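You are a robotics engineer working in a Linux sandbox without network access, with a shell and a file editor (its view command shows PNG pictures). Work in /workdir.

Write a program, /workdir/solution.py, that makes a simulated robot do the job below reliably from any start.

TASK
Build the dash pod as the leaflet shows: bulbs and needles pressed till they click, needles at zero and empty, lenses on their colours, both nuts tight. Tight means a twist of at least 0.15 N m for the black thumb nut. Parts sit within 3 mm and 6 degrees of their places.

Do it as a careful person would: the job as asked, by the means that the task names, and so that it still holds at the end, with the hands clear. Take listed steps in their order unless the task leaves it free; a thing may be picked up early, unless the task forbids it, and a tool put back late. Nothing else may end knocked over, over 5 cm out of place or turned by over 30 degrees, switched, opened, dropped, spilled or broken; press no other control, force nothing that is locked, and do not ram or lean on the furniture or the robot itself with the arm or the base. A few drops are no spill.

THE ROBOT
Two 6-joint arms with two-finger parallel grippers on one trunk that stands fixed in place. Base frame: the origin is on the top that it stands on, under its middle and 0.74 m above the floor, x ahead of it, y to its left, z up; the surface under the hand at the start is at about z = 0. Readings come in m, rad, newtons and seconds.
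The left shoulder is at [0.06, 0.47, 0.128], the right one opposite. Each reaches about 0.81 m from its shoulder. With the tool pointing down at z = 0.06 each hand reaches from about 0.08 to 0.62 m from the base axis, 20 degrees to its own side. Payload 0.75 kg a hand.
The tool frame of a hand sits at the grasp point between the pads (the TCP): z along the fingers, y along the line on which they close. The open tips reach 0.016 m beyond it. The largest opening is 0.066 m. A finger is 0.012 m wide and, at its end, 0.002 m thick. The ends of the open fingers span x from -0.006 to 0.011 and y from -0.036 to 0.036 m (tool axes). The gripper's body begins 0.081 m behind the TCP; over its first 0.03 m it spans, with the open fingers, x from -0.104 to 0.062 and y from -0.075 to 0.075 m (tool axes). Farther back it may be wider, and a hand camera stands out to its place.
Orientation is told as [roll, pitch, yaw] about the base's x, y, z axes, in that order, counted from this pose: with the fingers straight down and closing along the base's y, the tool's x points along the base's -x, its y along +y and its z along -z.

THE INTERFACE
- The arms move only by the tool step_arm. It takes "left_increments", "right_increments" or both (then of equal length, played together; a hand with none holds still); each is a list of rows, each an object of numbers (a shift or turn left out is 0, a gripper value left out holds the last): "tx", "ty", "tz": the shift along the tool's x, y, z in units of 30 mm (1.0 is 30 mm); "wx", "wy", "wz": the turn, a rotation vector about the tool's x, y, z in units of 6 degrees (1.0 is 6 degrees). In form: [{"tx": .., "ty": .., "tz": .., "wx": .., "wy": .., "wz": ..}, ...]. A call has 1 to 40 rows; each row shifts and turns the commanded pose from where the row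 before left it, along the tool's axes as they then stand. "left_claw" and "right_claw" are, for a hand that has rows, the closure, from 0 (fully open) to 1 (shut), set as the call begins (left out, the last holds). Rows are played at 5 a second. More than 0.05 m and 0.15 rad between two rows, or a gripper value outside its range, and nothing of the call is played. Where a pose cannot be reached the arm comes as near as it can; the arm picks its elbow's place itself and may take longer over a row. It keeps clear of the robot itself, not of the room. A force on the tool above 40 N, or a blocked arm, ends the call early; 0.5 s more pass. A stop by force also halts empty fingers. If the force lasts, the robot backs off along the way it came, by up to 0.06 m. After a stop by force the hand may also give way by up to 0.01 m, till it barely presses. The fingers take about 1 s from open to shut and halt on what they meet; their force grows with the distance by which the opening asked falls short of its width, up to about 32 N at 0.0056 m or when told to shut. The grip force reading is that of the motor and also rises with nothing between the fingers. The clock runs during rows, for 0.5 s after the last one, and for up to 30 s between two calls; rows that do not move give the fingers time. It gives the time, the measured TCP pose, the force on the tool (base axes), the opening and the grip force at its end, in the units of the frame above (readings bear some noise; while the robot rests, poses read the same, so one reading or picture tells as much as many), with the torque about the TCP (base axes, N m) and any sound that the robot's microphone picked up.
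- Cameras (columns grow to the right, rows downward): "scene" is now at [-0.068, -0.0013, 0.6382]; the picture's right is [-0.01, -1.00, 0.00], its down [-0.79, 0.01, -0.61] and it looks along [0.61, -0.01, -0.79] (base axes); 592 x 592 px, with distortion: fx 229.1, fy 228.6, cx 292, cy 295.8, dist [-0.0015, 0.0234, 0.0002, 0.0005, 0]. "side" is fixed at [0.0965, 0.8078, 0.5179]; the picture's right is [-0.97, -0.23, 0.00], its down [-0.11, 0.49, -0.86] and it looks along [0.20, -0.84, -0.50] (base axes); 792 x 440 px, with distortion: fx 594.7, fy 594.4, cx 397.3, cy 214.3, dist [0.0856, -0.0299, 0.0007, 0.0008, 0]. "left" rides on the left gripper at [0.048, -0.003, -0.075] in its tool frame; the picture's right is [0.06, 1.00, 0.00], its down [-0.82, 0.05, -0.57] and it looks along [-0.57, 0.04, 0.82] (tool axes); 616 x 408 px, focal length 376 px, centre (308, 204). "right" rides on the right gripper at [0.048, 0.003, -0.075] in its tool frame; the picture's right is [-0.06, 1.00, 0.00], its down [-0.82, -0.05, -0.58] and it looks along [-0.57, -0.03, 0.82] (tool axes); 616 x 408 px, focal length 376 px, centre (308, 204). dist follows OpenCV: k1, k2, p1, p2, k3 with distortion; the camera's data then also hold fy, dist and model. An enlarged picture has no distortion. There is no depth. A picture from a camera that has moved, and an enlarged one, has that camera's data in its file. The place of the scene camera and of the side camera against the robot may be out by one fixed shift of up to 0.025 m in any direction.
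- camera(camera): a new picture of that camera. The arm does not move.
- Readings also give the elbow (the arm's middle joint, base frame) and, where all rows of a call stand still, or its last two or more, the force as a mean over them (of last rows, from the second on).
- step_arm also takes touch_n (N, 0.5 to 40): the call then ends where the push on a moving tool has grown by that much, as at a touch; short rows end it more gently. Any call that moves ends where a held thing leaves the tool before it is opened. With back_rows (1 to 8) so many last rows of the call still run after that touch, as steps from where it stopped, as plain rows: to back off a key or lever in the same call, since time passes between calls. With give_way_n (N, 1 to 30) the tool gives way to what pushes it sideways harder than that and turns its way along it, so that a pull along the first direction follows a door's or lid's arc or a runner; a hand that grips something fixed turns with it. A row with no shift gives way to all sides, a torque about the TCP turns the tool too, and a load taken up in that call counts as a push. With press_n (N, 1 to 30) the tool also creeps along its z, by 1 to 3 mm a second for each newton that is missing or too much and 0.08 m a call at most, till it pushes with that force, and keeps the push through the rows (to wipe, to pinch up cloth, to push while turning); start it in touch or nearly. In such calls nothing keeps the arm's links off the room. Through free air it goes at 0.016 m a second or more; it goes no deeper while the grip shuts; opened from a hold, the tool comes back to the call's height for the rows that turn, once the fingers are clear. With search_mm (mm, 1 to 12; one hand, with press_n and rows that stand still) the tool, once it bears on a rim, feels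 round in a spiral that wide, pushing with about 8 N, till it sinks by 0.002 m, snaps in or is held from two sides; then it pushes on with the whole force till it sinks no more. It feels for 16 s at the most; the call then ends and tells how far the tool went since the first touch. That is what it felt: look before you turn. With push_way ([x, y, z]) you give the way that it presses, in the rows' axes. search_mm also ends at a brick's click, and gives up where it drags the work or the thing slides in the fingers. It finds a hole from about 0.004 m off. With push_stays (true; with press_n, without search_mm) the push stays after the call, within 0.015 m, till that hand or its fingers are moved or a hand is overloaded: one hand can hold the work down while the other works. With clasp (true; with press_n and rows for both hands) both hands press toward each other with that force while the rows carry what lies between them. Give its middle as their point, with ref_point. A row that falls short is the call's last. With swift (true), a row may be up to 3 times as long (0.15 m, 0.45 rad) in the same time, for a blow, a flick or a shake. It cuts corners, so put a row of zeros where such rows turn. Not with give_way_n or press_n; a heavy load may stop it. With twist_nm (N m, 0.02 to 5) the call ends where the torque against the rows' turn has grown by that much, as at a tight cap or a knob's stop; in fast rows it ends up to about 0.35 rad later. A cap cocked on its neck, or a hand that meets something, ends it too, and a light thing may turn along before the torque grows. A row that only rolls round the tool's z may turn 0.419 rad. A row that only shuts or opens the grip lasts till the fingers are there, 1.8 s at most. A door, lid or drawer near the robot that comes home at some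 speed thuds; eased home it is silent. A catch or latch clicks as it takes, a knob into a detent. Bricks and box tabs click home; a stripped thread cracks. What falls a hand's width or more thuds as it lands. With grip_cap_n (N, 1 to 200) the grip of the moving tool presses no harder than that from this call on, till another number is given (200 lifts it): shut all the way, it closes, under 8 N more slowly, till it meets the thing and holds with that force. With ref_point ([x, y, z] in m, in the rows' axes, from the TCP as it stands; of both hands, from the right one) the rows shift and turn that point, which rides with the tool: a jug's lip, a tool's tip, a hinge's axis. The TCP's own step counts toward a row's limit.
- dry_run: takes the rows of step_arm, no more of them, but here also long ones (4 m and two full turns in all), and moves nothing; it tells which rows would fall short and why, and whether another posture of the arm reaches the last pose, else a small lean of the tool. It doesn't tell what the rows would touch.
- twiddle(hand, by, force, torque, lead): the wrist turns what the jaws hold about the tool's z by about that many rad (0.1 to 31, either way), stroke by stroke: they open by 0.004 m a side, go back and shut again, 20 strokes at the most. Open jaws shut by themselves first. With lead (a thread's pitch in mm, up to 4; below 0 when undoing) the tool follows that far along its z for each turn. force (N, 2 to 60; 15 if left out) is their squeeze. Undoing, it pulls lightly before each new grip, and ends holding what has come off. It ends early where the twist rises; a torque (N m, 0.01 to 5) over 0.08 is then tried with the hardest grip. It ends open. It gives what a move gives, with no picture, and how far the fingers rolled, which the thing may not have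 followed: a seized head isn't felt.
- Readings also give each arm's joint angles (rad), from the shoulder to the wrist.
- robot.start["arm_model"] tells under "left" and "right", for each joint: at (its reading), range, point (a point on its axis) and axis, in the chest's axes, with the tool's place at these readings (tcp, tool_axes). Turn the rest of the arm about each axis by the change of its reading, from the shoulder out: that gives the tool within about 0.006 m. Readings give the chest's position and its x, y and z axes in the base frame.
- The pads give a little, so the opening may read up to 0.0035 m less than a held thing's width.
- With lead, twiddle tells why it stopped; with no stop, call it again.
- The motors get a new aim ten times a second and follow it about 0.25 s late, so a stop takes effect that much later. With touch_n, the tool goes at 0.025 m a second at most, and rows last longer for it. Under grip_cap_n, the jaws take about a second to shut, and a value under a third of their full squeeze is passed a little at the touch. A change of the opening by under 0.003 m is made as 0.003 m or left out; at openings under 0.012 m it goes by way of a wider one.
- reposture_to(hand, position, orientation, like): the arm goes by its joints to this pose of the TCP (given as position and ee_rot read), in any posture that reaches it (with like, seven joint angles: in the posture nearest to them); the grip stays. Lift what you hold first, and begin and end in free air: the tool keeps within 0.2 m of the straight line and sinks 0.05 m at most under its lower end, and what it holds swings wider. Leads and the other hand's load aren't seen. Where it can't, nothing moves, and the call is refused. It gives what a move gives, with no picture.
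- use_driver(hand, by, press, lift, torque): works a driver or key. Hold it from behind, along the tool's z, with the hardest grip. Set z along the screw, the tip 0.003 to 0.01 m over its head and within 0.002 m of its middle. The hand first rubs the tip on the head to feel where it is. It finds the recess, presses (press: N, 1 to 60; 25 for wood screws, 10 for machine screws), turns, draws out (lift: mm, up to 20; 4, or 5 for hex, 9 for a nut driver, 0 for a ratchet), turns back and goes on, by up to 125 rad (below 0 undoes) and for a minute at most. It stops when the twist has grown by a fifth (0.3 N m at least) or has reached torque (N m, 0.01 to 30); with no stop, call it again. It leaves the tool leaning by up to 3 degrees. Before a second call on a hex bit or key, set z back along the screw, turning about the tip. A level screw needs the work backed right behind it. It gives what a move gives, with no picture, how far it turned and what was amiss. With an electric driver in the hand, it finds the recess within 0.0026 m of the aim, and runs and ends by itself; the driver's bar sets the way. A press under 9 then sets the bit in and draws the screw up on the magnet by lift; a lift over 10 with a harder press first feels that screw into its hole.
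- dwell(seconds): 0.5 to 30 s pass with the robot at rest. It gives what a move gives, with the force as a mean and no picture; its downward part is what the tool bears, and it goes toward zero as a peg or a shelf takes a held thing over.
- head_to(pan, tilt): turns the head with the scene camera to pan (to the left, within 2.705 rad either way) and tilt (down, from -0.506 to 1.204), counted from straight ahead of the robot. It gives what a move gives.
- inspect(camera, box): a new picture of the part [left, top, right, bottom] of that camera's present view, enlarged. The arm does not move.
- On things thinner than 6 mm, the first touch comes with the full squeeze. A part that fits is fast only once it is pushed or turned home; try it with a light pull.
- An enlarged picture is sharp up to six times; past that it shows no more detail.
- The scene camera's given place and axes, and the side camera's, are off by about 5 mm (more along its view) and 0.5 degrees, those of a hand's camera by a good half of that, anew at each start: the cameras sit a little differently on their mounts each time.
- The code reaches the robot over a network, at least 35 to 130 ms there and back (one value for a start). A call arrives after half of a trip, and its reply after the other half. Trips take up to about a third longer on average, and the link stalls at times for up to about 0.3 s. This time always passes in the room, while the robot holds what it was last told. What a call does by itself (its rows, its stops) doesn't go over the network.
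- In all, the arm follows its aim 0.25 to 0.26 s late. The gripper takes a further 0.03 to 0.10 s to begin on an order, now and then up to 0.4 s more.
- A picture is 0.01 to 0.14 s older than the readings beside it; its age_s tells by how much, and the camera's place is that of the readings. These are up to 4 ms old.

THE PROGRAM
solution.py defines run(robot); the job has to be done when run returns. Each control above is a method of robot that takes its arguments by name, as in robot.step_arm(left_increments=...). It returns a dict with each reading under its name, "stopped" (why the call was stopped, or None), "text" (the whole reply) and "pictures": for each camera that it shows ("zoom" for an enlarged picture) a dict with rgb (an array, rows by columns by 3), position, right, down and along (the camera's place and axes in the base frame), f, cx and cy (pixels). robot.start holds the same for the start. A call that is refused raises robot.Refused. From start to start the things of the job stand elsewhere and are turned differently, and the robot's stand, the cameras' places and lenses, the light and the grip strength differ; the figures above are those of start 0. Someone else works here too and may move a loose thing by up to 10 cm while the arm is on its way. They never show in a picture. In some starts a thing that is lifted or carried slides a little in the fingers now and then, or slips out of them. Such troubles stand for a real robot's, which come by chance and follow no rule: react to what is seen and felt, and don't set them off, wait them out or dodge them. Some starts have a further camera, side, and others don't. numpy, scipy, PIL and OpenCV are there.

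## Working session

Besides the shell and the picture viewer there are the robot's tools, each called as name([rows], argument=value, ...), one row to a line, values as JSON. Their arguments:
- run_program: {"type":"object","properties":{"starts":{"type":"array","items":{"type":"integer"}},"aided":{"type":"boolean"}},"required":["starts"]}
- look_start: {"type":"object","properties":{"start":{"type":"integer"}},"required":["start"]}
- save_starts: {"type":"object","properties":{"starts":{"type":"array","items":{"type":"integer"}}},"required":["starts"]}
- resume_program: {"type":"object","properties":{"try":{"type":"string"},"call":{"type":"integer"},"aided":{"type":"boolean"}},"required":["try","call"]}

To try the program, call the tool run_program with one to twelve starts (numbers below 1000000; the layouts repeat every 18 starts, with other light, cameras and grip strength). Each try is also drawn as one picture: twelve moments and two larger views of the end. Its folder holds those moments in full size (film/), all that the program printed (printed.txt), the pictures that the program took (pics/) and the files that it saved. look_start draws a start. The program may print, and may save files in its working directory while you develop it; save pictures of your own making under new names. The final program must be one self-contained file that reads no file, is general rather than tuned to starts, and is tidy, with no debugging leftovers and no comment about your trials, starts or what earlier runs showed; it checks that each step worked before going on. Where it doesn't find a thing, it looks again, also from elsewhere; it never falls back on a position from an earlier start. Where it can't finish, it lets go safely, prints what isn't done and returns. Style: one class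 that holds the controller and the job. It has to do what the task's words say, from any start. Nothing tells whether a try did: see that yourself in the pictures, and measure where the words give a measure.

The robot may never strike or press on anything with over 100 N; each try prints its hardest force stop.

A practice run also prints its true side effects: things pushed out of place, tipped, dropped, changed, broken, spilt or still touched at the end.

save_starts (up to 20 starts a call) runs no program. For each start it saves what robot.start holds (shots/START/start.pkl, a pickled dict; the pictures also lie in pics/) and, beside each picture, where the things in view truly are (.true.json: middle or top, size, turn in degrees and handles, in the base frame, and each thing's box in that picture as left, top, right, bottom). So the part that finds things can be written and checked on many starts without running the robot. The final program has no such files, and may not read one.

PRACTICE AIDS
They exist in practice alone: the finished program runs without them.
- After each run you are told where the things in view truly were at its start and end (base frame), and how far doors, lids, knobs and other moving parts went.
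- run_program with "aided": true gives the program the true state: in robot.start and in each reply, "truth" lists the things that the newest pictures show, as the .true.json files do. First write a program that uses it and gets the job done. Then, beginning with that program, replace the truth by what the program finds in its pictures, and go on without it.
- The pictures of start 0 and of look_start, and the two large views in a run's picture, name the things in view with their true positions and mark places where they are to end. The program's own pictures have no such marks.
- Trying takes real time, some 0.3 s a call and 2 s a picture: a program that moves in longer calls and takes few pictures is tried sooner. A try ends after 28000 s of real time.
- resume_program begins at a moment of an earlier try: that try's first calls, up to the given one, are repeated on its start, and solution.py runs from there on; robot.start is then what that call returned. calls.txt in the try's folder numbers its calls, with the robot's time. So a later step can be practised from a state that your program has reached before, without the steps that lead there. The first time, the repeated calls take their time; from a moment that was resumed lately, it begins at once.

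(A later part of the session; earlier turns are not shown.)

```bash
cd /workdir && ls && wc -l src/*.py devx.py && cat src/50_ctrl.py
```

```text
an.py
cal.py
devbase.py
devx.py
ed.py
ev.sh
exp.py
exp_full.py
exp_nut.py
fd.py
fingfit.py
fn.py
fn1.py
fn2.py
fn3.py
fn4.py
fn5.py
fn6.py
ft.py
ftfit.py
grid.py
ident.py
kin.py
kinerr.py
kinerr2.py
kinerr3.py
lay.py
lg.sh
m1.py
mk.sh
mont.py
pano
pf1.py
pf2.py
pfit.py
pics
plot.py
pn.py
podfit.py
podfit2.py
podfit3.py
runs
shots
solution.py
src
start0
t.py
t2.py
tmp
vt.py
vv.py
   117 src/10_geom.py
    62 src/11_arm.py
   127 src/20_bench.py
   142 src/30_view.py
    76 src/35_room.py
    92 src/36_grasp.py
   202 src/37_parts.py
   274 src/38_find.py
   418 src/50_ctrl.py
   116 src/60_plan.py
   308 src/70_hand.py
    84 src/75_nut.py
    84 src/80_job.py
    81 devx.py
  2183 total
# ---------------------------------------------------------------- the controller

class Trouble(Exception):
    """A step went wrong in a way that calls for a fresh look and another try."""


class DashPodBuilder:
    def __init__(self, robot):
        self.robot = robot
        self.arms = [Record(name=name, side=side, base=shift(-330.0), mount=None, white=None, held=None, aim=None, aim_q=None,
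                            errors=np.zeros(30), doubt=np.diag(ERROR_SPREAD ** 2), seen_at=None,
                            lag=LAG_GUESS.copy(), lag_doubt=np.diag(LAG_SPREAD ** 2))
                     for name, side in (('left', 1), ('right', -1))]
        self.ground = self.heights = BENCH_HEIGHTS
        self.grown = widen(self.heights)
        self.scene, self.leaflet, self.heard = None, None, ''
        self.dice, self.unrest, self.moves, self.shunned = np.random.default_rng(0), 0.0, 0, []
        self.parts = parts_list()
        self.take_in(robot.start)
        for arm in self.arms:
            arm.aim, arm.aim_q = arm.reading, arm.q
            arm.mount = inverse(arm.reading) @ given_pose(robot.start['pictures'][arm.name])

    # ------------------------------------------------------------ moving

    def take_in(self, reply):
        """Keeps the readings of a reply."""
        self.reply = reply
        self.heard += reply.get('heard') or ''
        for arm in self.arms:
            turn = Rotation.from_euler('xyz', reply[arm.name + '_ee_rot']).as_matrix()
            arm.reading = frame(turn, np.array(reply[arm.name + '_position']) * 1000) @ DOWN
            q = np.delete(reply[arm.name + '_joint angles'], 2)
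            scale = np.array([10, 10, 10, 1000, 1000, 1000])
            terms, miss = jacobian(arm.side, q) * scale[:, None], gap(forward(arm.side, q), arm.reading) * scale
            arm.q = q + np.linalg.solve(terms.T @ terms + 1e6 * np.eye(6), terms.T @ miss)
            arm.width = reply[arm.name + '_width'] * 1000
            arm.torque = np.array(reply[arm.name + '_ft_torque'])
            arm.force = np.array(reply.get(arm.name + '_mean force') or reply[arm.name + '_ft_force'])

    @staticmethod
    def tool(arm):
        return true_pose(arm, arm.q)

    def play(self, arm, aims, **options):
        """Gives the joints these aims, one for each row; long steps get rows in between."""
        postures = [arm.aim_q]
        for q in aims:
            step = gap(forward(arm.side, postures[-1]), forward(arm.side, q))
            only_roll = np.array_equal(q[:5], postures[-1][:5])
            count = int(max(np.linalg.norm(step[:3]) / 44, np.linalg.norm(step[3:]) / (0.4 if only_roll else 0.135))) + 1
            postures += [*np.linspace(postures[-1], q, count + 1)[1:-1], q]
        for first in range(1, len(postures), 40):
            rows = []
            for q in postures[first:first + 40]:
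                step = gap(np.eye(4), inverse(arm.aim) @ forward(arm.side, q))
                step = np.r_[step[:3].round(1), step[3:].round(3)] * (q is not arm.aim_q)
                arm.aim, arm.aim_q = arm.aim @ nudge(np.eye(4), step), q
                values = np.r_[step[:3] / 30, step[3:] / np.radians(6)]
                rows.append(dict(zip(('tx', 'ty', 'tz', 'wx', 'wy', 'wz'), values.tolist())))
            self.take_in(self.robot.step_arm(**{arm.name + '_increments': rows}, **options))
            if self.reply['stopped'] or any('out of reach' in key for key in self.reply):
                why = self.reply['stopped'] or 'out of reach'
                arm.aim, arm.aim_q = arm.reading, arm.q
                if 'now the measured one' not in why:
                    self.take_in(self.robot.reposture_to(hand=arm.name, position=self.reply[arm.name + '_position'],
                                                         orientation=self.reply[arm.name + '_ee_rot'],
                                                         like=self.reply[arm.name + '_joint angles']))
                raise Trouble('the %s arm was stopped: %s' % (arm.name, why))

    def follow(self, arm, path, rest=1, free=True, **options):
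        """Leads the joints through postures, each joint with its aim ahead by what it lags."""
        way, last, aims = np.zeros(6), arm.q, []
        for q in path:
            before, way = way, np.where(np.abs(q - last) > 0.0002, np.sign(q - last), way)
            lag = lag_terms(arm.side, q, way) @ arm.lag
            if not aims:
                aims.append(last + lag)
            aims.append(q + lag)
            moved, last = q - last, q
        start = arm.q
        self.play(arm, aims + aims[-1:] * rest, **options)
        self.learn_lag(arm, start, way, free & (np.abs(moved) > 0.0004) & ((arm.q - start) * way > 0.002))

    def learn_lag(self, arm, start, way, sliding):
        """Brings the lag figures up to date from the joints that slid till the end of a move."""
        if sliding.any():
            drift = 0.002 ** 2 * min(1.0, np.abs(arm.q - start).max() / 0.3 + 0.05)
            arm.lag_doubt[[1, 2], [1, 2]] += drift
            terms = lag_terms(arm.side, arm.q, way)[sliding]
            scatter = jacobian(arm.side, arm.q) / np.array([0.6, 0.6, 0.6, 0.004, 0.004, 0.004])[:, None]
            noise = np.linalg.inv(scatter.T @ scatter + np.eye(6) / 0.01 ** 2) + np.eye(6) * 0.0008 ** 2
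            surprise = (arm.aim_q - arm.q)[sliding] - terms @ arm.lag
            arm.lag, arm.lag_doubt = kalman(arm.lag, arm.lag_doubt, terms, surprise, noise[np.ix_(sliding, sliding)])

    def glide(self, arm, goal, pace=8.0, free=True):
        """Takes the fingertips along a straight line, by up to `pace` mm in a row."""
        start = self.tool(arm) @ PAD
        step = gap(start, goal @ PAD)
        count = int(max(np.linalg.norm(step[:3]), 100 * np.linalg.norm(step[3:])) / pace) + 1
        shares = np.arange(1, count + 1) / count
        path = joints_for(arm, np.array([nudge(start, step * share) for share in shares]) @ inverse(PAD))
        if not in_range(path, -0.05).all():
            raise Trouble('the %s arm cannot go straight to its goal' % arm.name)
        self.follow(arm, path, free=free, touch_n=BUMP)

    def roll(self, arm, angle, pace, rest=1):
        """Turns the hand about its own axis, clockwise as the arm sees it, by `pace` rad in a row."""
        angles = np.linspace(0, -arm.side * angle, int(abs(angle) / pace) + 2)[1:]
        aims = [arm.aim_q + (0, 0, 0, 0, 0, turn) for turn in angles]
        self.play(arm, aims + aims[-1:] * rest)

    def dip(self, arm, goal, heights):
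        """Leads the tool through these heights over a pose."""
        path = joints_for(arm, raised(goal, np.array(heights, float)))
        if not in_range(path, -0.05).all():
            raise Trouble('the %s arm cannot reach its goal' % arm.name)
        self.follow(arm, path, free=False, touch_n=BUMP)

    def settle(self, arm, goal, tolerance, point=PAD, tries=6, bias=(0.0, 0.0)):
        """Lowers the tool to a goal, each time with a better aim, till a point that rides on it is near enough."""
        bias, heights = np.r_[bias[:2], 0.0], np.arange(max(gap(goal, self.tool(arm))[2] - 2, 4), 0.5, -2.5)
        for attempt in range(tries):
            self.dip(arm, shift(*bias) @ goal, [*heights, 0])
            miss = gap(self.tool(arm) @ point, goal @ point)[:3]
            self.note('settle', miss, bias, arm.force)
            if np.linalg.norm(miss / tolerance) < 1 + 0.15 * attempt:
                break
            resting = arm.force[2] > 7
            if resting and miss[2] < (-4.2 if attempt else -9):
                raise Trouble('something is in the way of the %s hand' % arm.name)
            bias += np.clip(0.6 * miss, (-1.5, -1.5, -1.5 + 1.2 * resting), 1.5)
            heights = np.arange(6 + max(-miss[2] - 2, 0), 1, -2)
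            heights = np.r_[heights[0], heights]
        return bias

    def route(self, arm, start, goal):
        """Postures from one to another on an arc that clears everything."""
        load = carry(arm.held.grip, arm.held.kind.skin) if arm.held else np.zeros((0, 3))
        time = np.linspace(0, 1, 161)[:, None]
        share = np.clip((time - 0.12) / 0.76, 0, 1)
        bulges = [(0, reach / 2 - lift, -reach, 0, reach / 2, 0) for reach in (0, 0.2, 0.4) for lift in (0, 0.06, 0.12, 0.2, 0.32, 0.5)]
        for bulge in np.vstack([bulges, self.dice.normal((0, -0.1, -0.3, 0, 0, 0), (0.15, 0.15, 0.25, 0.2, 0.2, 0.4), (150, 6))]):
            path = start + (goal - start) * share ** 2 * (3 - 2 * share) + bulge * np.sqrt(np.abs(np.sin(np.pi * time)))
            if not in_range(path, -0.05).all():
                continue
            tools = true_pose(arm, path)
            step = np.abs(gap(tools[:-1], tools[1:]))
            pace = np.maximum(np.linalg.norm(step[:, :3], axis=1) / 36, np.linalg.norm(step[:, 3:], axis=1) / 0.12)
            rows = np.r_[0, np.cumsum(np.maximum(pace, np.abs(np.diff(path, axis=0)).max(1) / 0.14))]
            checks = np.unique(np.searchsorted(rows, np.r_[np.arange(0, rows[-1], 0.3), rows[-1]]))
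            height, apart = aloft(self.grown, tools[checks], arm.width, load), berth(arm.side, path[checks], arm.width)
            ends = np.minimum(height[0] + 8 * rows[checks], height[-1] + 8 * (rows[-1] - rows[checks]))
            if np.all(height >= np.minimum(ends - 2, 18)) and apart.min() >= min(apart[0], apart[-1], 7) - 2:
                count = int(np.ceil(rows[-1])) + 2
                ease = np.cumsum(np.r_[0.5, np.ones(count - 2), 0.5]) / (count - 1) * rows[-1]
                return np.stack([np.interp(ease, rows, joint) for joint in path.T], -1)
        return None

    def travel(self, arm, goal):
        """Takes an arm through free air to a posture; the other arm gets out of its way first."""
        for other in self.arms:
            if other is not arm and not self.parked(other):
                self.park(other)
        self.swing(arm, goal)

    def swing(self, arm, goal):
        path = self.route(arm, arm.q, goal)
        if path is None:
            raise Trouble('the %s arm has no free way' % arm.name)
        self.follow(arm, path, rest=2)

    @staticmethod
    def parked(arm):
        return np.abs(arm.q - PARK)[:3].max() < 0.15

    def park(self, arm):
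        if not self.parked(arm):
            self.swing(arm, PARK)

    def jaws(self, arm, width, rows=None, **options):
        rows = rows or 2 + int(abs(width - arm.width) / 14)
        self.play(arm, [arm.aim_q] * rows, **{arm.name + '_claw': float(np.clip(1 - width / 66, 0, 1))}, **options)

    # ------------------------------------------------------------ looking

    def snap(self, camera, box=None):
        if box is None:
            return self.robot.camera(camera=camera)['pictures'][camera]
        return self.robot.inspect(camera=camera, box=[float(edge) for edge in box])['pictures']['zoom']

    def hand_view(self, arm, picture, q):
        tool = true_pose(arm, q)
        view = make_view(picture, tool @ arm.mount, arm.white)
        for finger in on_fingers(FINGER, arm.width):
            cover_up(view, carry(tool, finger), view.f / 100)
        return view

    def camera_terms(self, arm, q):
        """How the pose of a hand's camera changes with each error of its arm."""
        camera, small = true_pose(arm, q) @ arm.mount, 1e-3 * ERROR_SPREAD + 1e-9
        moved = np.array([true_pose(arm, q, arm.errors + change) @ arm.mount for change in np.diag(small)])
        return camera, gap(camera, moved).T / small

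    def forget_posture(self, arm, q):
        """What was left over in the last posture holds the less, the farther the arm has gone."""
        keep = 0.0 if arm.seen_at is None else np.exp(-np.linalg.norm(q - arm.seen_at) / 0.6)
        fade = np.r_[np.ones(24), np.full(6, keep)]
        arm.errors = arm.errors * fade
        arm.doubt = arm.doubt * np.outer(fade, fade) + np.diag(ERROR_SPREAD ** 2 * (1 - fade ** 2))
        arm.seen_at = q

    def learn_errors(self, arm, q, camera, information):
        self.forget_posture(arm, q)
        expected, terms = self.camera_terms(arm, q)
        noise = np.linalg.inv(information + np.diag([1e-4] * 3 + [10.0] * 3)) + np.diag([0.05] * 3 + [2e-4] * 3) ** 2
        arm.errors, arm.doubt = kalman(arm.errors, arm.doubt, terms, gap(expected, camera), noise)

    def locate(self, arm, picture, q):
        """Corrects the model of an arm by the edges of the bench in a picture from its hand."""
        self.forget_posture(arm, q)
        view = self.hand_view(arm, picture, q)
        expected, terms = self.camera_terms(arm, q)
        doubt = np.sqrt(np.diag(terms @ arm.doubt @ terms.T))
        prior, reaches = np.diag(np.r_[1 + 2 * doubt[:3], 0.004 + 2 * doubt[3:]]) ** 2, (7, 5, 3, 2, 2)
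        if doubt[:3].max() > 1.5:
            found = search_bench(view, min(90, 20 + 4 * doubt[:3].max()), min(0.15, 3 * doubt[5]))
            view.pose, reaches = inverse(found) @ expected, (9, 7, 5, 4, 3, 2, 2)
            prior = prior + np.diag([15] * 3 + [0.05] * 3) ** 2
        view.share, information = fit_camera(view, BENCH_EDGES, self.heights, prior, reaches)
        view.sighting = (q, view.pose, information) if view.share > 0.4 else None
        self.note(arm, view, expected)
        if view.sighting:
            self.learn_errors(arm, *view.sighting)
        view.pose = true_pose(arm, q) @ arm.mount
        return view

    def note(self, *a): pass

    def look(self, arm):
        return self.locate(arm, self.snap(arm.name), arm.q)

    def lookouts(self, arm, target, distance, count=3000):
        """Postures, and their tool poses, from which a hand's camera faces a point."""
        dice = np.random.default_rng(0).uniform(size=(3, count))
        cameras = (shift(*target) @ spin('z', 2 * np.pi * dice[0]) @ spin('x', np.pi - (2 * dice[1] - 0.75) * 0.85)
                   @ shift(z=-distance * (1 + 0.25 * dice[2])))
        tools = cameras @ inverse(arm.mount)
        q = joints_for(arm, tools)
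        good = in_range(q, 0.15) & (np.abs(q[:, 3]) < 2.2) & (tools[:, 2, 2] < -0.6)
        return q[good], tools[good]

    def calibrate(self, arm):
        """Learns where a hand's camera sits, and the errors of its arm, from views of the pod."""
        self.jaws(arm, 66)
        arm.doubt = np.diag(ERROR_SPREAD ** 2)
        q, tools = self.lookouts(arm, (0, 0, POD_FLOOR), 210)
        q = q[aloft(self.grown, tools, 66) > 55]
        chosen = [q[np.abs(q[:, 3:] - (0, 1.3, 1.0)).sum(1).argmin()]]
        for _ in range(6):
            apart = np.linalg.norm((q[:, None] - np.array(chosen)) * (3, 2, 2, 1.5, 1.5, 0.7), axis=2)
            chosen.append(q[apart.min(1).argmax()])
        shots = []
        for goal in sorted(chosen, key=lambda posture: posture[5]):
            self.travel(arm, goal)
            self.play(arm, [arm.aim_q] * 2)
            shots.append((self.snap(arm.name), arm.q))
        view = make_view(dict(shots[0][0], rgb=np.mean([picture['rgb'] for picture, _ in shots], 0)), arm.mount)
        prior = np.diag([6, 6, 6, 0.004, 0.004, 0.004]) ** 2
        share, _ = fit_camera(view, finger_edges(arm.width), None, prior, (36, 24, 16, 10, 6, 3, 2, 2))
        arm.mount = view.pose
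        views = [self.locate(arm, *shot) for shot in shots]
        views = [view if view.sighting else self.locate(arm, *shot) for view, shot in zip(views, shots)]
        views = [view for view in views if view.sighting]
        if share < 0.5 or len(views) < 4:
            raise Trouble('the %s hand could not be calibrated' % arm.name)
        arm.doubt = np.diag(ERROR_SPREAD ** 2)
        for view in views:
            self.learn_errors(arm, *view.sighting)
        arm.white = np.median([floor_colour(view) for view in views], 0)

    def scene_view(self, low, high):
        """An enlarged picture from the head of the part of the bench between two corners."""
        corners = np.array([(x, y, z) for x in (low[0], high[0]) for y in (low[1], high[1]) for z in (0, 50)])
        pixels = project(self.scene, corners)
        middle, half = (pixels.min(0) + pixels.max(0)) / 2, np.ptp(pixels, axis=0).max() / 2
        limit = np.array(self.scene.covered.shape[::-1])
        middle = np.clip(middle, half, limit - half)
        return make_view(self.snap('scene', np.r_[middle - half, middle + half]), self.scene.pose, self.scene.white)

    def hide_arms(self, view):
        """Leaves out of a view from the head what the arms hide."""
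        for arm in self.arms:
            for points in HAND_BODY + on_fingers(FINGER, arm.width) + on_fingers(FINGER_ROOT, arm.width):
                cover_up(view, carry(self.tool(arm), points), 3)
            joints = carry(arm.base, np.array([link[:3, 3] for link in links(arm.side, arm.q)]))
            for a, b in zip(joints[1:4], joints[2:5]):
                cover_up(view, np.vstack([end + box_skin((-40,) * 3, (40,) * 3, 80) for end in (a, b)]), 3)
        return view

    def overview(self, pose):
        """A sharp view from the head of what lies round a pose."""
        view = self.hide_arms(self.scene_view(pose[:2, 3] - 135, pose[:2, 3] + 135))
        fit_camera(view, BENCH_EDGES, self.heights, np.diag([0.3] * 3 + [0.0003] * 3) ** 2, (3, 2))
        return view

    def panorama(self):
        """One sharp picture from the head of the whole work area, pieced together from enlarged ones."""
        zoom, tile, size = 5.5, 106, np.array(self.scene.covered.shape[::-1])
        pixels = project(self.scene, prism(WORK_AREA, 0, 40))
        low, high = np.clip(pixels.min(0), 0, size - tile), np.clip(pixels.max(0), tile, size)
        centre, shape = zoom * (self.scene.centre - low), tuple((zoom * (high - low)).astype(int).tolist())
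        image = np.zeros((*shape[::-1], 3), np.uint8)
        lefts, tops = (np.linspace(a, b - tile, int(np.ceil((b - a - 4) / (tile - 4)))) for a, b in zip(low, high))
        for left in lefts:
            for top in tops:
                picture = self.snap('scene', (left, top, left + tile, top + tile))
                scale = zoom * self.scene.f / picture['f']
                offset = centre - scale * (np.array([picture['cx'], picture['cy']]) - 0.5)
                cv2.warpAffine(np.asarray(picture['rgb'], np.uint8), np.c_[scale * np.eye(2), offset], shape, image,
                               borderMode=cv2.BORDER_TRANSPARENT)
        whole = {'rgb': image, 'f': zoom * self.scene.f, 'cx': centre[0] + 0.5, 'cy': centre[1] + 0.5}
        view = self.hide_arms(make_view(whole, self.scene.pose, self.scene.white))
        view.covered |= cv2.dilate(np.uint8(image.max(2) == 0), np.ones((7, 7), np.uint8))
        prior = np.diag([4.0] * 3 + [0.004] * 3) ** 2
        view.share, _ = fit_camera(view, BENCH_EDGES, self.heights, prior, (9, 5, 3, 2, 2))
        self.scene.pose = view.pose
        return view

    def place_robot(self, base):
        """Corrects a guess of where the robot stands by where the head sees its feet."""
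        moves = []
        for arm in self.arms:
            edges = foot_edges(arm.side)
            corners = carry(base, edges[:, :3])
            view = self.scene_view(corners.min(0) - 35, corners.max(0) + 35)
            guess = view.pose = inverse(base) @ view.pose
            share, _ = fit_camera(view, edges, None, np.diag([25, 25, 0.01, 1e-5, 1e-5, 1e-5]) ** 2, (60, 40, 24, 12, 6, 3))
            self.note('foot', share, gap(view.pose, guess)[:3])
            moves += [gap(view.pose, guess)[:2]] * int(share > 0.5)
        if len(moves) == 2:
            base = base @ shift(*np.mean(moves, 0)) @ spin('z', (moves[1][0] - moves[0][0]) / 940)
        for arm in self.arms:
            arm.base = base

    def find_bench(self):
        """Finds the bench with the head's camera and makes it the frame of everything."""
        picture = self.snap('scene')
        given = given_pose(picture)
        self.scene = make_view(picture, shift(x=-320.0) @ given)
        view = self.scene_view((-200, -260), (200, 260))
        self.scene.pose = inverse(search_bench(view, 170, 0.2)) @ view.pose
        for half, spread in ((360, 20.0), (150, 8.0)):
            view = self.scene_view((-140, -half), (140, half))
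            prior = np.diag([spread] * 3 + [spread / 1000] * 3) ** 2
            share, _ = fit_camera(view, BENCH_EDGES, self.heights, prior, (9, 7, 5, 3, 2, 2))
            self.scene.pose = view.pose
        if share < 0.3:
            raise Trouble('the pod is not to be seen')
        base = self.scene.pose @ inverse(given)
        self.place_robot(spin('z', np.arctan2(base[1, 0], base[0, 0])) @ shift(*-inverse(base)[:2, 3]))
        self.scene.white = floor_colour(view)
        self.leaflet = find_leaflet(self.scene_view((130, -340), (240, 340)))
        self.ground = surroundings(self.arms[0].base, self.leaflet)
        self.remap()

    def lost(self):
        """The parts whose place is not known, the largest first."""
        held = [id(arm.held) for arm in self.arms]
        return sorted((part for part in self.parts if part.pose is None and id(part) not in held), key=lambda part: -part.kind.size)

    def search(self, view, in_pod):
        """Looks for the lost parts in a view, beside the pod or also in it."""
        for kind in {part.kind.name: part.kind for part in self.lost()}.values():
            rest = Record(**dict(vars(view), covered=view.covered.copy()))
            hide_fixtures(rest, self.arms[0].base, self.leaflet)
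            hide_pod(rest, kind, in_pod)
            for part in self.parts:
                if part.pose is not None:
                    hide_part(rest, part.kind, part.pose)
            wanted = [part for part in self.lost() if part.kind is kind]
            for part, fit in zip(wanted, seek(rest, kind, self.heights, len(wanted))):
                part.pose = fit.pose
                self.note('found', part, rest, fit)

    def survey(self):
        """Finds out anew where all the loose parts lie."""
        for arm in self.arms:
            self.park(arm)
        view = self.panorama()
        if view.share < 0.25:
            self.find_bench()
            view, self.arms[0].white, self.arms[1].white = self.panorama(), None, None
        for part in self.parts:
            part.pose = part.pose if part.done or part.clicked else None
        self.remap()
        part = self.next_part()
        if part.pose is None and part.grip is not None:
            part.pose = self.fit_seat([view], part)
        self.search(view, False)
        self.search(view, True)
        self.remap()

    def hunt(self, part):
        """Looks for a part that the head does not see with the cameras of the hands."""
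        for x, y in LOOKOUTS:
            arm = self.arms[y < 0]
            q, tools = self.lookouts(arm, (x, y, BOARD_TOP), 230)
            free = aloft(self.grown, tools, arm.width) > 60
            if part.pose is None and free.any():
                self.travel(arm, q[free][(tools[free] @ arm.mount)[:, 2, 2].argmin()])
                view = self.look(arm)
                self.search(view, False)
                self.search(view, True)
                self.remap()
        if part.pose is None:
            raise Trouble('the %s is nowhere to be seen' % part.kind.name)
```

```bash
cd /workdir && cat src/60_plan.py src/70_hand.py
```

```text
    # ------------------------------------------------------------ planning

    def remap(self, without=None):
        """Draws the height map anew, with every part that lies somewhere but one."""
        self.heights = self.ground.copy()
        for part in self.parts:
            if part.pose is not None and part is not without:
                paint_part(self.heights, part.kind, part.pose)
        self.grown = widen(self.heights)

    def stance_costs(self, tools, width):
        """How ill each of these tool poses suits each arm; infinite where it cannot get there."""
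        q = np.array([joints_for(arm, np.array([tools, shift(z=45.0) @ tools])) for arm in self.arms])
        slack = np.nan_to_num(np.minimum(q - JOINT_LOW, JOINT_HIGH - q).min((1, 3)))
        costs = np.where(slack > 0.05, 0.2 / np.maximum(slack, 0.05), np.inf) + 4 * (1 + tools[:, 2, 2])
        for tool in self.shunned:
            alike = (tools[:, :3, :3] * tool[:3, :3]).sum((1, 2)) - 3
            costs += 4 * np.exp(5 * alike) * (np.linalg.norm(tools[:, :3, 3] - tool[:3, 3], axis=1) < 45)
        alive = np.isfinite(costs).any(0)
        margin = room(self.grown, tools[alive], width)
        costs[:, alive] += np.where(margin > 0, 3 / np.maximum(margin, 1), np.inf)
        for arm, postures, row in zip(self.arms, q, costs):
            near = np.isfinite(row) & (postures[0, :, 2] > 1.9)
            row[near] += np.where(berth(arm.side, postures[0, near], width) > 7, 0, np.inf)
        return costs

    def grasp_costs(self, kind, pose, wanted=True):
        """The cost of each grasp of a part at a pose: by arm, turn and variant."""
        tools = pose @ kind.grasps
        roll = np.abs(tools[..., 2, 1])
        alive = np.isfinite(kind.grasp_costs) & (tools[..., 2, 2] < -0.5) & (roll < 0.5) & wanted
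        costs = np.full((2, *alive.shape), np.inf)
        for chosen, width in ((alive & ~by_ends(kind.grasps), kind.width), (alive & by_ends(kind.grasps), kind.length)):
            costs[:, chosen] = self.stance_costs(tools[chosen], opening(width)) + (kind.grasp_costs / 2 + 6 * roll)[chosen]
        return costs

    def onward_costs(self, part):
        """What each grasp costs from there on: at the part's seat, or else by way of a new grasp."""
        kind, lean = part.kind, np.abs(lean_of(part.kind.grasps))
        costs = self.grasp_costs(kind, part.seat, (lean < 0.01) | (kind.name != 'nut'))
        costs = costs.min(1, keepdims=True) if kind.round else costs
        blade_down = ('needle' in kind.name) & (kind.grasps[..., 0, 2] > -0.55)
        return np.minimum(costs, np.select([by_ends(kind.grasps), lean < 0.95, blade_down, lean < 2.5], [80, 20, 60, 40], 60))

    def best_grasp(self, part, pose, onward, wanted=True):
        """The arm and the grasp with which to take a part up from a pose, and what they cost."""
        costs = self.grasp_costs(part.kind, pose, wanted) + onward + self.dice.uniform(0, self.unrest, part.kind.grasp_costs.shape)
        side, turn, variant = np.unravel_index(costs.argmin(), costs.shape)
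        return self.arms[side], part.kind.grasps[turn, variant], costs.min()

    def best_rake(self, part, width):
        """The arm, and where its hand goes down, for one finger to draw a part into the open along the tool's -y."""
        skin = carry(part.pose, part.kind.skin)
        low, high = skin.min(0), skin.max(0)
        x, y, turn, lean = self.dice.uniform((*low[:2] - 6, 0, -0.7), (*high[:2] + 6, 2 * np.pi, 0.7), (12000, 4)).T
        tools = shift(x, y, low[2] + 4) @ spin('z', turn) @ spin('y', lean) @ DOWN @ shift(-PAD_MIDDLE, -width / 2, -TIP)
        swept = np.abs(carry(inverse(tools), skin) - (PAD_MIDDLE, width / 2 - 4, 0)) < (4, 4, TIP - 1)
        tools = tools[swept.all(2).sum(1) > 2]
        self.remap()
        costs = 3 * self.stance_costs(tools, width)
        self.remap(part)
        drawn = skin - RAKE * tools[:, None, :3, 1]
        costs += 20 * (height_at(self.grown[8], drawn) > low[2] + 2).mean(1) + 20 * (height_at(self.heights, drawn) < low[2] - 3).mean(1)
        costs += np.where(room(self.grown, tools @ shift(y=-RAKE), width) > 0, 0, np.inf)
        self.remap()
        if not np.isfinite(costs).any():
            raise Trouble('no finger can get at the %s' % part.kind.name)
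        side, best = np.unravel_index(costs.argmin(), costs.shape)
        return self.arms[side], tools[best]

    def seat_costs(self, arm, part, seats, heights):
        """How ill it suits a hand to let its part go in each of these seats, or at some heights over them."""
        tools = seats @ inverse(part.grip)
        return np.min([self.stance_costs(shift(z=height) @ tools, opening(part.width))[int(arm.side < 0)] + 3 * height
                       for height in heights], 0)

    def best_seat(self, arm, part):
        """The seat of a part, turned so as to suit the hand that holds it; None if that cannot get it there."""
        seats = part.seat @ spin('z', TURNS if part.kind.round else TURNS[:1])
        costs = self.seat_costs(arm, part, seats, (0.0, 1.5))
        if np.isfinite(costs).any() and (part.kind.name != 'nut' or part.grip[2, 2] < -0.995):
            return seats[costs.argmin()]
        return None

    def stations(self, part, lean):
        """Tool poses of a given lean in which the held part rests on a free piece of the board."""
        attitude = spin('y', np.clip(lean, *LEAN_LIMITS)) @ DOWN @ inverse(PAD)
        skin = carry(part.grip, part.kind.skin)
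        fingers = carry(attitude, np.vstack(on_fingers(FINGER, 0.0)))
        low = min(carry(attitude, skin)[:, 2].min(), fingers[:, 2].min() - 0.8)
        x, y, turn = self.dice.uniform((-118, -325, 0), (90, 325, 2 * np.pi), (2500, 3)).T
        tools = shift(x, y, BOARD_TOP - low) @ spin('z', turn) @ attitude
        under = carry(tools, skin[::4])
        free = (height_at(self.grown[12], under).max(1) == BOARD_TOP) & (height_at(self.heights, under).min(1) == BOARD_TOP)
        return tools[free & ((np.abs(x + 80) < 20) | (np.abs(y) > 130))]

    def best_station(self, arm, part):
        """Where a hand can put its part down for a better grasp, and the lean it then swings to, if any."""
        kind, side = part.kind, int(arm.side < 0)
        leans = wrap(lean_of(inverse(part.grip)) - np.radians([0, 90, -90, 180])) * ~by_ends(inverse(part.grip))
        excess = np.abs(leans - np.clip(leans, *LEAN_LIMITS))
        attitude = (np.maximum(excess, 0.25) + (kind.name == 'bulb', 0.01, 0.01, 0.02)).argmin()
        tools = self.stations(part, leans[attitude])
        costs = self.stance_costs(tools, opening(part.width))[side]
        if attitude in (1, 2) and excess[0] > 0.15:
            swing = PAD @ spin('y', LEAN_LIMITS[attitude - 1] - np.clip(leans[attitude], *LEAN_LIMITS)) @ inverse(PAD)
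            costs += 2 * self.stance_costs(shift(z=3.0) @ tools @ swing, opening(part.width))[side]
            if np.isfinite(costs).any():
                return tools[costs.argmin()], True
        near = np.argsort(costs + np.linalg.norm(tools[:, :2, 3] - part.seat[:2, 3], axis=1) / 60)[:12]
        near, onward = near[np.isfinite(costs[near])], self.onward_costs(part)
        if not len(near):
            raise Trouble('there is no place to put the %s down' % kind.name)
        totals = [costs[i] + self.best_grasp(part, level(kind, tools[i] @ part.grip), onward)[2] for i in near]
        return tools[near[np.argmin(totals)]], False

    # ------------------------------------------------------------ handling

    def measure(self, arm, part, far=None):
        """Measures anew a part that lies before a hand, and tells by how much it was off (mm).

        `far` is a view from the head with no hand in the way.
        """
        kind, before = part.kind, part.pose
        self.remap(part)
        views = [far or self.overview(part.pose), self.look(arm)]
        spread = spread_along(np.eye(4), (3, 3, 1), (kind.sway, kind.sway, 0.15))
        fit = fit_near(views, kind, part.pose, self.heights, spread, 0.97)
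        if min(fit.share, fit.last) < 0.6:
            other = seek_at(views, kind, carry(part.pose, kind.middle[None])[0], self.heights)
            other = fit_near(views, kind, other.pose, self.heights, spread, 0.97) if other and other.good else fit
            fit = other if other.share > fit.share + 0.12 else fit
        self.note('refit', part, views, fit, part.pose, spread)
        if not fit.there:
            raise Trouble('the %s is not where it was' % kind.name)
        part.pose = turned_like(kind, fit.pose, before)
        return np.linalg.norm(gap(before, part.pose) * (1, 1, 1, 20, 20, 20))

    def holds(self, arm):
        return arm.held is not None and arm.held.width - 3.5 < arm.width < arm.held.width + 1

    def check_grip(self, arm, part):
        """Measures how a part sits in the hand."""
        kind = part.kind
        if not self.holds(arm):
            raise Trouble('the %s is not in the hand' % kind.name)
        views, tool = [self.overview(self.tool(arm) @ part.grip), self.look(arm)], self.tool(arm)
        guess = tool @ pinched(kind, part.grip)
        axes = tool @ spin('y', -lean_of(inverse(part.grip)))
        spread = spread_along(axes, (2.0, 0.3, 2.0), (0.02, 2 * kind.sway, 0.1))
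        fit = fit_near(views, kind, guess, self.heights, spread, 0.65 if kind.turns else 0.58)
        for swing in (0.6, -0.6, 1.2, -1.2):
            if fit.last < 0.45 and kind.size < 40:
                other = fit_near(views, kind, tool @ PAD @ spin('y', swing) @ inverse(tool @ PAD) @ guess, self.heights, spread, 1.0)
                fit = other if other.last > 0.6 and other.good else fit
        self.note('grip', part, views, fit, guess, spread)
        if not (fit.there or fit.last > 0.33):
            raise Trouble('the %s sits askew in the hand' % kind.name)
        part.grip = inverse(tool) @ fit.pose

    def check_aim(self, arm, part, seat):
        """Measures how a part sits in the hand and makes sure that it can still get to its seat that way."""
        self.check_grip(arm, part)
        if not np.isfinite(self.seat_costs(arm, part, seat[None], (0.0, 1.5, 3.5))).all():
            raise Trouble('the %s has slid in the hand' % part.kind.name)

    def plan_pick(self, part):
        """The arm, the grasp and their cost for a part; of several loose parts that are alike, it becomes the handiest."""
        self.remap(part)
        onward, plans = self.onward_costs(part), []
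        for other in self.parts:
            loose = other.kind is part.kind and not (other.done or other.clicked or part.clicked)
            if other.pose is not None and (loose or other is part):
                self.remap(other)
                other.pose = level(other.kind, other.pose)
                arm, grasp, cost = self.best_grasp(other, other.pose, onward)
                urgent = (other is part and self.moves > 0) or np.all(np.abs(other.pose[:2, 3]) < (60, 95))
                plans.append((cost - 100 * urgent, arm, grasp, other))
        cost, arm, grasp, other = min(plans, key=lambda plan: plan[0])
        self.note('grasp', part.kind.name, arm.name, 'lean %.0f cost %.1f' % (np.degrees(lean_of(grasp)), cost), 'ENDS' * int(by_ends(grasp)))
        part.pose, other.pose = other.pose, part.pose
        self.remap()
        return arm, grasp, cost

    def rake(self, part):
        """Draws a part that no grasp can get at into the open with one finger, and looks where it has gone."""
        width, before = min(66.0, opening(part.kind.width) + 10), part.pose
        arm, tool = self.best_rake(part, width)
        self.note('rake', arm.name, (tool @ shift(PAD_MIDDLE, width / 2, TIP))[:3, 3], -tool[:3, 1])
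        far, height = self.overview(before), over_top(part.kind, before, inverse(before) @ tool) + 2
        self.jaws(arm, width)
        self.travel(arm, joints_for(arm, raised(tool, height + 25)))
        if self.measure(arm, part, far) < 6:
            tool = shift(*gap(before, part.pose)[:2]) @ tool
            self.glide(arm, raised(tool, height + 4), 5)
            bias = self.settle(arm, raised(tool, height), (0.8, 0.8, 4), tries=4)
            self.settle(arm, tool, (1.5, 1.5, 1.0), tries=3, bias=bias)
            self.glide(arm, tool @ shift(y=-RAKE), 3, free=False)
            self.glide(arm, raised(self.tool(arm), 35.0), 5, free=False)
        self.survey()
        if part.pose is None:
            raise Trouble('the %s has rolled out of sight' % part.kind.name)

    def reach_for(self, part):
        """Brings open fingers close over a part; gives the arm and the grasp."""
        for _ in range(4):
            arm, grasp, cost = self.plan_pick(part)
            if not np.isfinite(cost):
                self.rake(part)
                continue
            part.width = part.kind.length if by_ends(grasp) else part.kind.width
            far, height = self.overview(part.pose), over_top(part.kind, part.pose, grasp)
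            self.jaws(arm, self.widest(part, part.pose @ grasp))
            self.travel(arm, joints_for(arm, raised(part.pose @ grasp, max(34.0, height + 18))))
            if self.measure(arm, part, far) < 4:
                self.glide(arm, raised(part.pose @ grasp, height + 16))
                self.glide(arm, raised(part.pose @ grasp, height), 5)
                if self.measure(arm, part) < 8:
                    return arm, grasp
                self.glide(arm, raised(self.tool(arm), 25.0))
                self.remap()
        raise Trouble('the hand does not get to the %s' % part.kind.name)

    def widest(self, part, tool):
        """The widest opening for which there is room round a part."""
        self.remap(part)
        widths = np.minimum(opening(part.width) + np.array([6, 3, 0]), 66)
        width = next((width for width in widths if room(self.grown, tool[None], width)[0] > 2), widths[-1])
        self.remap()
        return width

    def pinch(self, arm, grasp, part):
        """Lowers the fingers round a part and shuts them; with little play, they are first lined up over it."""
        tool, bias = part.pose @ grasp, np.zeros(3)
        height = gap(tool @ PAD, self.tool(arm) @ PAD)[2] / np.hypot(*tool[:2, 1])
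        miss = gap(self.tool(arm) @ PAD, raised(tool, height) @ PAD)[:2]
        if height > 5 and np.linalg.norm(miss) > max((arm.width - part.width) / 2 - 3, 0.8):
            bias = self.settle(arm, raised(tool, height), (0.8, 0.8, 4), tries=4, bias=0.6 * miss)
        self.settle(arm, tool, (1.2, 1.2, 0.8), tries=4, bias=bias)
        self.jaws(arm, 0, rows=5)
        self.note('closed', arm, tool)
        arm.held, part.grip = part, inverse(self.tool(arm)) @ part.pose

    def take(self, arm, grasp, part):
        """Shuts the fingers, which stand close over their place, on a part and lifts it."""
        self.pinch(arm, grasp, part)
        part.pose = None
        self.glide(arm, shift(z=30.0) @ self.tool(arm))
        self.check_grip(arm, part)
        return arm

    def push(self, arm, goal, force, rows=3):
        """Leads the tool to a pose and has it lean downward there with a force."""
        q = joints_for(arm, goal)
        if not in_range(q, -0.05):
            raise Trouble('the %s arm cannot reach its goal' % arm.name)
        give = -force * jacobian(arm.side, q)[2] / 1000 / PUSH_STIFFNESS
        way = np.clip((q + give - arm.q) / 0.003, -1, 1)
        aims = list(np.linspace(arm.aim_q, q + give + lag_terms(arm.side, q, way) @ arm.lag, rows + 1)[1:])
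        self.play(arm, aims + aims[-1:])

    def ease(self, arm):
        """Takes the load off the tool where it is."""
        self.play(arm, list(np.linspace(arm.aim_q, arm.q + lag_terms(arm.side, arm.q, np.zeros(6)) @ arm.lag, 4)[1:]))

    def let_go(self, arm, part):
        self.ease(arm)
        part.pose, arm.held = self.tool(arm) @ part.grip, None
        self.jaws(arm, opening(part.width), rows=4)

    def set_down(self, arm, part):
        """Puts a part on the board; one that comes to lie on its side is taken again from its other end."""
        station, tumble = self.best_station(arm, part)
        self.note('station', (station @ part.grip)[:3, 3], (station @ part.grip)[:3, 2], tumble)
        self.travel(arm, joints_for(arm, shift(z=25.0) @ station))
        self.look(arm)
        self.glide(arm, shift(z=5.0) @ station, 5)
        self.dip(arm, station, (3, 1.5, 0))
        self.push(arm, station, 2)
        self.let_go(arm, part)
        if not tumble:
            return self.glide(arm, shift(z=30.0) @ self.tool(arm))
        part.pose = level(part.kind, part.pose)
        same_line = (part.pose @ part.kind.grasps)[..., :3, 1] @ station[:3, 1] > 0.98
        onward = self.onward_costs(part) + np.where([other is arm for other in self.arms], 0, np.inf)[:, None, None]
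        _, grasp, cost = self.best_grasp(part, part.pose, onward, same_line)
        self.note('tumble', 'lean %.0f cost %.1f' % (np.degrees(lean_of(grasp)), cost))
        if not np.isfinite(cost):
            return self.glide(arm, shift(z=30.0) @ self.tool(arm))
        self.glide(arm, shift(z=3.0) @ self.tool(arm))
        self.glide(arm, shift(z=3.0) @ part.pose @ grasp)
        if part.kind.round and self.measure(arm, part) > 9:
            return self.glide(arm, raised(self.tool(arm), 30.0))
        self.take(arm, grasp, part)

    def enter(self, arm, part, seat):
        """Lowers a part at its seat, each time with a better aim, till it has found its way in."""
        kind = part.kind
        self.travel(arm, joints_for(arm, shift(z=kind.clear + 22) @ seat @ inverse(part.grip)))
        self.check_aim(arm, part, seat)
        self.glide(arm, shift(z=kind.clear + 7) @ seat @ inverse(part.grip), 5)
        self.check_aim(arm, part, seat)
        bias = self.settle(arm, shift(z=kind.clear + 3) @ seat @ inverse(part.grip), (0.8, 0.8, 2.5), part.grip, 3)
        heights = np.arange(kind.clear + 2, kind.mouth - 5.1, -1.75)
        sight = spin('z', np.arctan2(*(seat - self.tool(arm) @ arm.mount)[1::-1, 3]))
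        for probe in carry(sight, PROBES):
            self.dip(arm, shift(*bias + probe) @ seat @ inverse(part.grip), heights)
            miss = gap(self.tool(arm) @ part.grip, seat)
            self.note('peck', miss * (1, 1, 1, 57, 57, 57), bias, probe, arm.force)
            if -miss[2] < kind.mouth - 2:
                part.grip = inverse(self.tool(arm)) @ shift(*-probe) @ self.tool(arm) @ part.grip
                return
            bias[:2] += np.clip(0.6 * (miss + np.r_[probe, 0, 0, 0])[:2], -1, 1)
            bias[2] -= 0.8 * (arm.force[2] < 5)
            self.dip(arm, shift(*bias[:2]) @ seat @ inverse(part.grip), [kind.mouth + 6] * 2)
            self.check_aim(arm, part, seat)
            heights = kind.mouth + np.arange(5.5, -5.1, -1.75)
        raise Trouble('the %s does not go into its seat' % kind.name)

    def set_to_zero(self, arm, part, seat):
        """Turns a needle that is on its spindle, but not yet fast, till it is seen to point at zero."""
        for _ in range(4):
            self.check_grip(arm, part)
            miss = gap(self.tool(arm) @ part.grip, seat)
            if abs(miss[5]) < np.radians(2):
                return
            self.dip(arm, seat @ inverse(part.grip), [-miss[2]] * 3)
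        raise Trouble('the %s does not come to zero' % part.kind.name)

    def insert(self, arm, part, seat):
        """Puts the held part into its seat, presses it there if it has to click, and lets it go."""
        kind = part.kind
        self.heard = ''
        self.enter(arm, part, seat)
        if kind.turns and kind.clicks and 'snap' not in self.heard:
            self.set_to_zero(arm, part, seat)
        self.dip(arm, seat @ inverse(part.grip), np.arange(max(kind.mouth - 6, 1), 0, -2.5))
        for force in (3, 7, 11) if kind.clicks else (3,):
            self.push(arm, seat @ inverse(part.grip), force)
            self.note('pushed', arm, part, seat, force)
            part.clicked = 'snap' in self.heard
            if part.clicked:
                break
        if not part.clicked:
            self.ease(arm)
            self.check_grip(arm, part)
            miss = gap(self.tool(arm) @ part.grip @ shift(*kind.middle), seat @ shift(*kind.middle))
            if np.linalg.norm(miss[:2]) > 3 or -miss[2] > kind.mouth - 1 or np.linalg.norm(miss[3:5]) > 0.3:
                raise Trouble('the %s has not gone into its seat' % kind.name)
        self.let_go(arm, part)
        self.glide(arm, shift(z=30.0) @ self.tool(arm), 6)
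        part.clicked = 'snap' in self.heard
        self.check_seat(arm, part)

    def check_seat(self, arm, part):
        """Measures a part at its seat, with the hand that put it there and, once that has gone, with the head."""
        self.remap()
        near = self.look(arm)
        self.park(arm)
        self.remap(part)
        part.pose = self.fit_seat([self.overview(part.seat), near], part)
        self.remap()
        if part.pose is None:
            raise Trouble('the %s is not in its seat' % part.kind.name)

    def fit_seat(self, views, part):
        """The pose of a part if it is at its seat or nearly so, else None."""
        kind = part.kind
        spread = spread_along(np.eye(4), (0.7, 0.7, 1.5), (kind.sway / 2, kind.sway / 2, 0.05 + 0.1 * kind.clicks))
        fit = fit_near(views, kind, part.seat, self.heights, spread, 0.97)
        self.note('seat', part, views, fit, part.seat, spread)
        return fit.pose if part.clicked or (fit.share > 0.35 and fit.share + fit.colour > 0.7) else None

    def press(self, part):
        """Presses on the top of a part with shut fingers till it clicks."""
        top = part.seat @ shift(z=part.kind.length)
        tools = top @ spin('z', TURNS) @ DOWN @ shift(-PAD_MIDDLE, 0.0, -TIP)
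        self.remap(part)
        costs = self.stance_costs(tools, 0.0)
        if not np.isfinite(costs).any():
            raise Trouble('no hand can press the %s' % part.kind.name)
        side, turn = np.unravel_index(costs.argmin(), costs.shape)
        arm, tool = self.arms[side], tools[turn]
        self.remap()
        self.jaws(arm, 0)
        self.travel(arm, joints_for(arm, shift(z=25.0) @ tool))
        self.look(arm)
        self.glide(arm, shift(z=9.0) @ tool, 5)
        self.look(arm)
        bias = self.settle(arm, shift(z=4.5) @ tool, (0.8, 0.8, 1.5), tries=5)
        self.heard = ''
        self.dip(arm, shift(*bias) @ tool, (3, 1.5, 0))
        for force in range(6, 37, 5):
            self.push(arm, tool, force)
            self.note('press', force, gap(tool @ PAD, self.tool(arm) @ PAD) * (1, 1, 1, 57, 57, 57), arm.force)
            part.clicked = 'snap' in self.heard
            if part.clicked or self.tool(arm)[2, 3] < tool[2, 3] - 3:
                break
        self.ease(arm)
        self.glide(arm, shift(z=25.0) @ tool, 6)
        self.check_seat(arm, part)

    @staticmethod
    def seated(part):
        """Whether a part was last measured in its seat."""
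        kind, middle = part.kind, shift(*part.kind.middle)
        miss = gap(part.seat @ middle, part.pose @ middle)
        if part.clicked and kind.name == 'bulb':
            return True
        level_enough = part.pose[2, 2] > np.cos(np.radians(9 if kind.round else 6 if kind.clicks else 4.5))
        turned_right = kind.round or abs(miss[5]) < np.radians(3 if kind.clicks > part.clicked else 5)
        return np.linalg.norm(miss[:2]) < 2.5 and abs(miss[2]) < 2.5 and level_enough and turned_right

    def bring(self, part):
        """Brings a part from where it lies to its seat, with new grasps on the way if need be."""
        for self.moves in range(6):
            arm = next((arm for arm in self.arms if arm.held is part), None) or self.take(*self.reach_for(part), part)
            self.remap()
            seat = self.best_seat(arm, part)
            if seat is not None:
                return self.start_nut(arm, part, seat) if part.kind.name == 'nut' else self.insert(arm, part, seat)
            self.set_down(arm, part)
        raise Trouble('no way was found to bring the %s to its seat' % part.kind.name)
```

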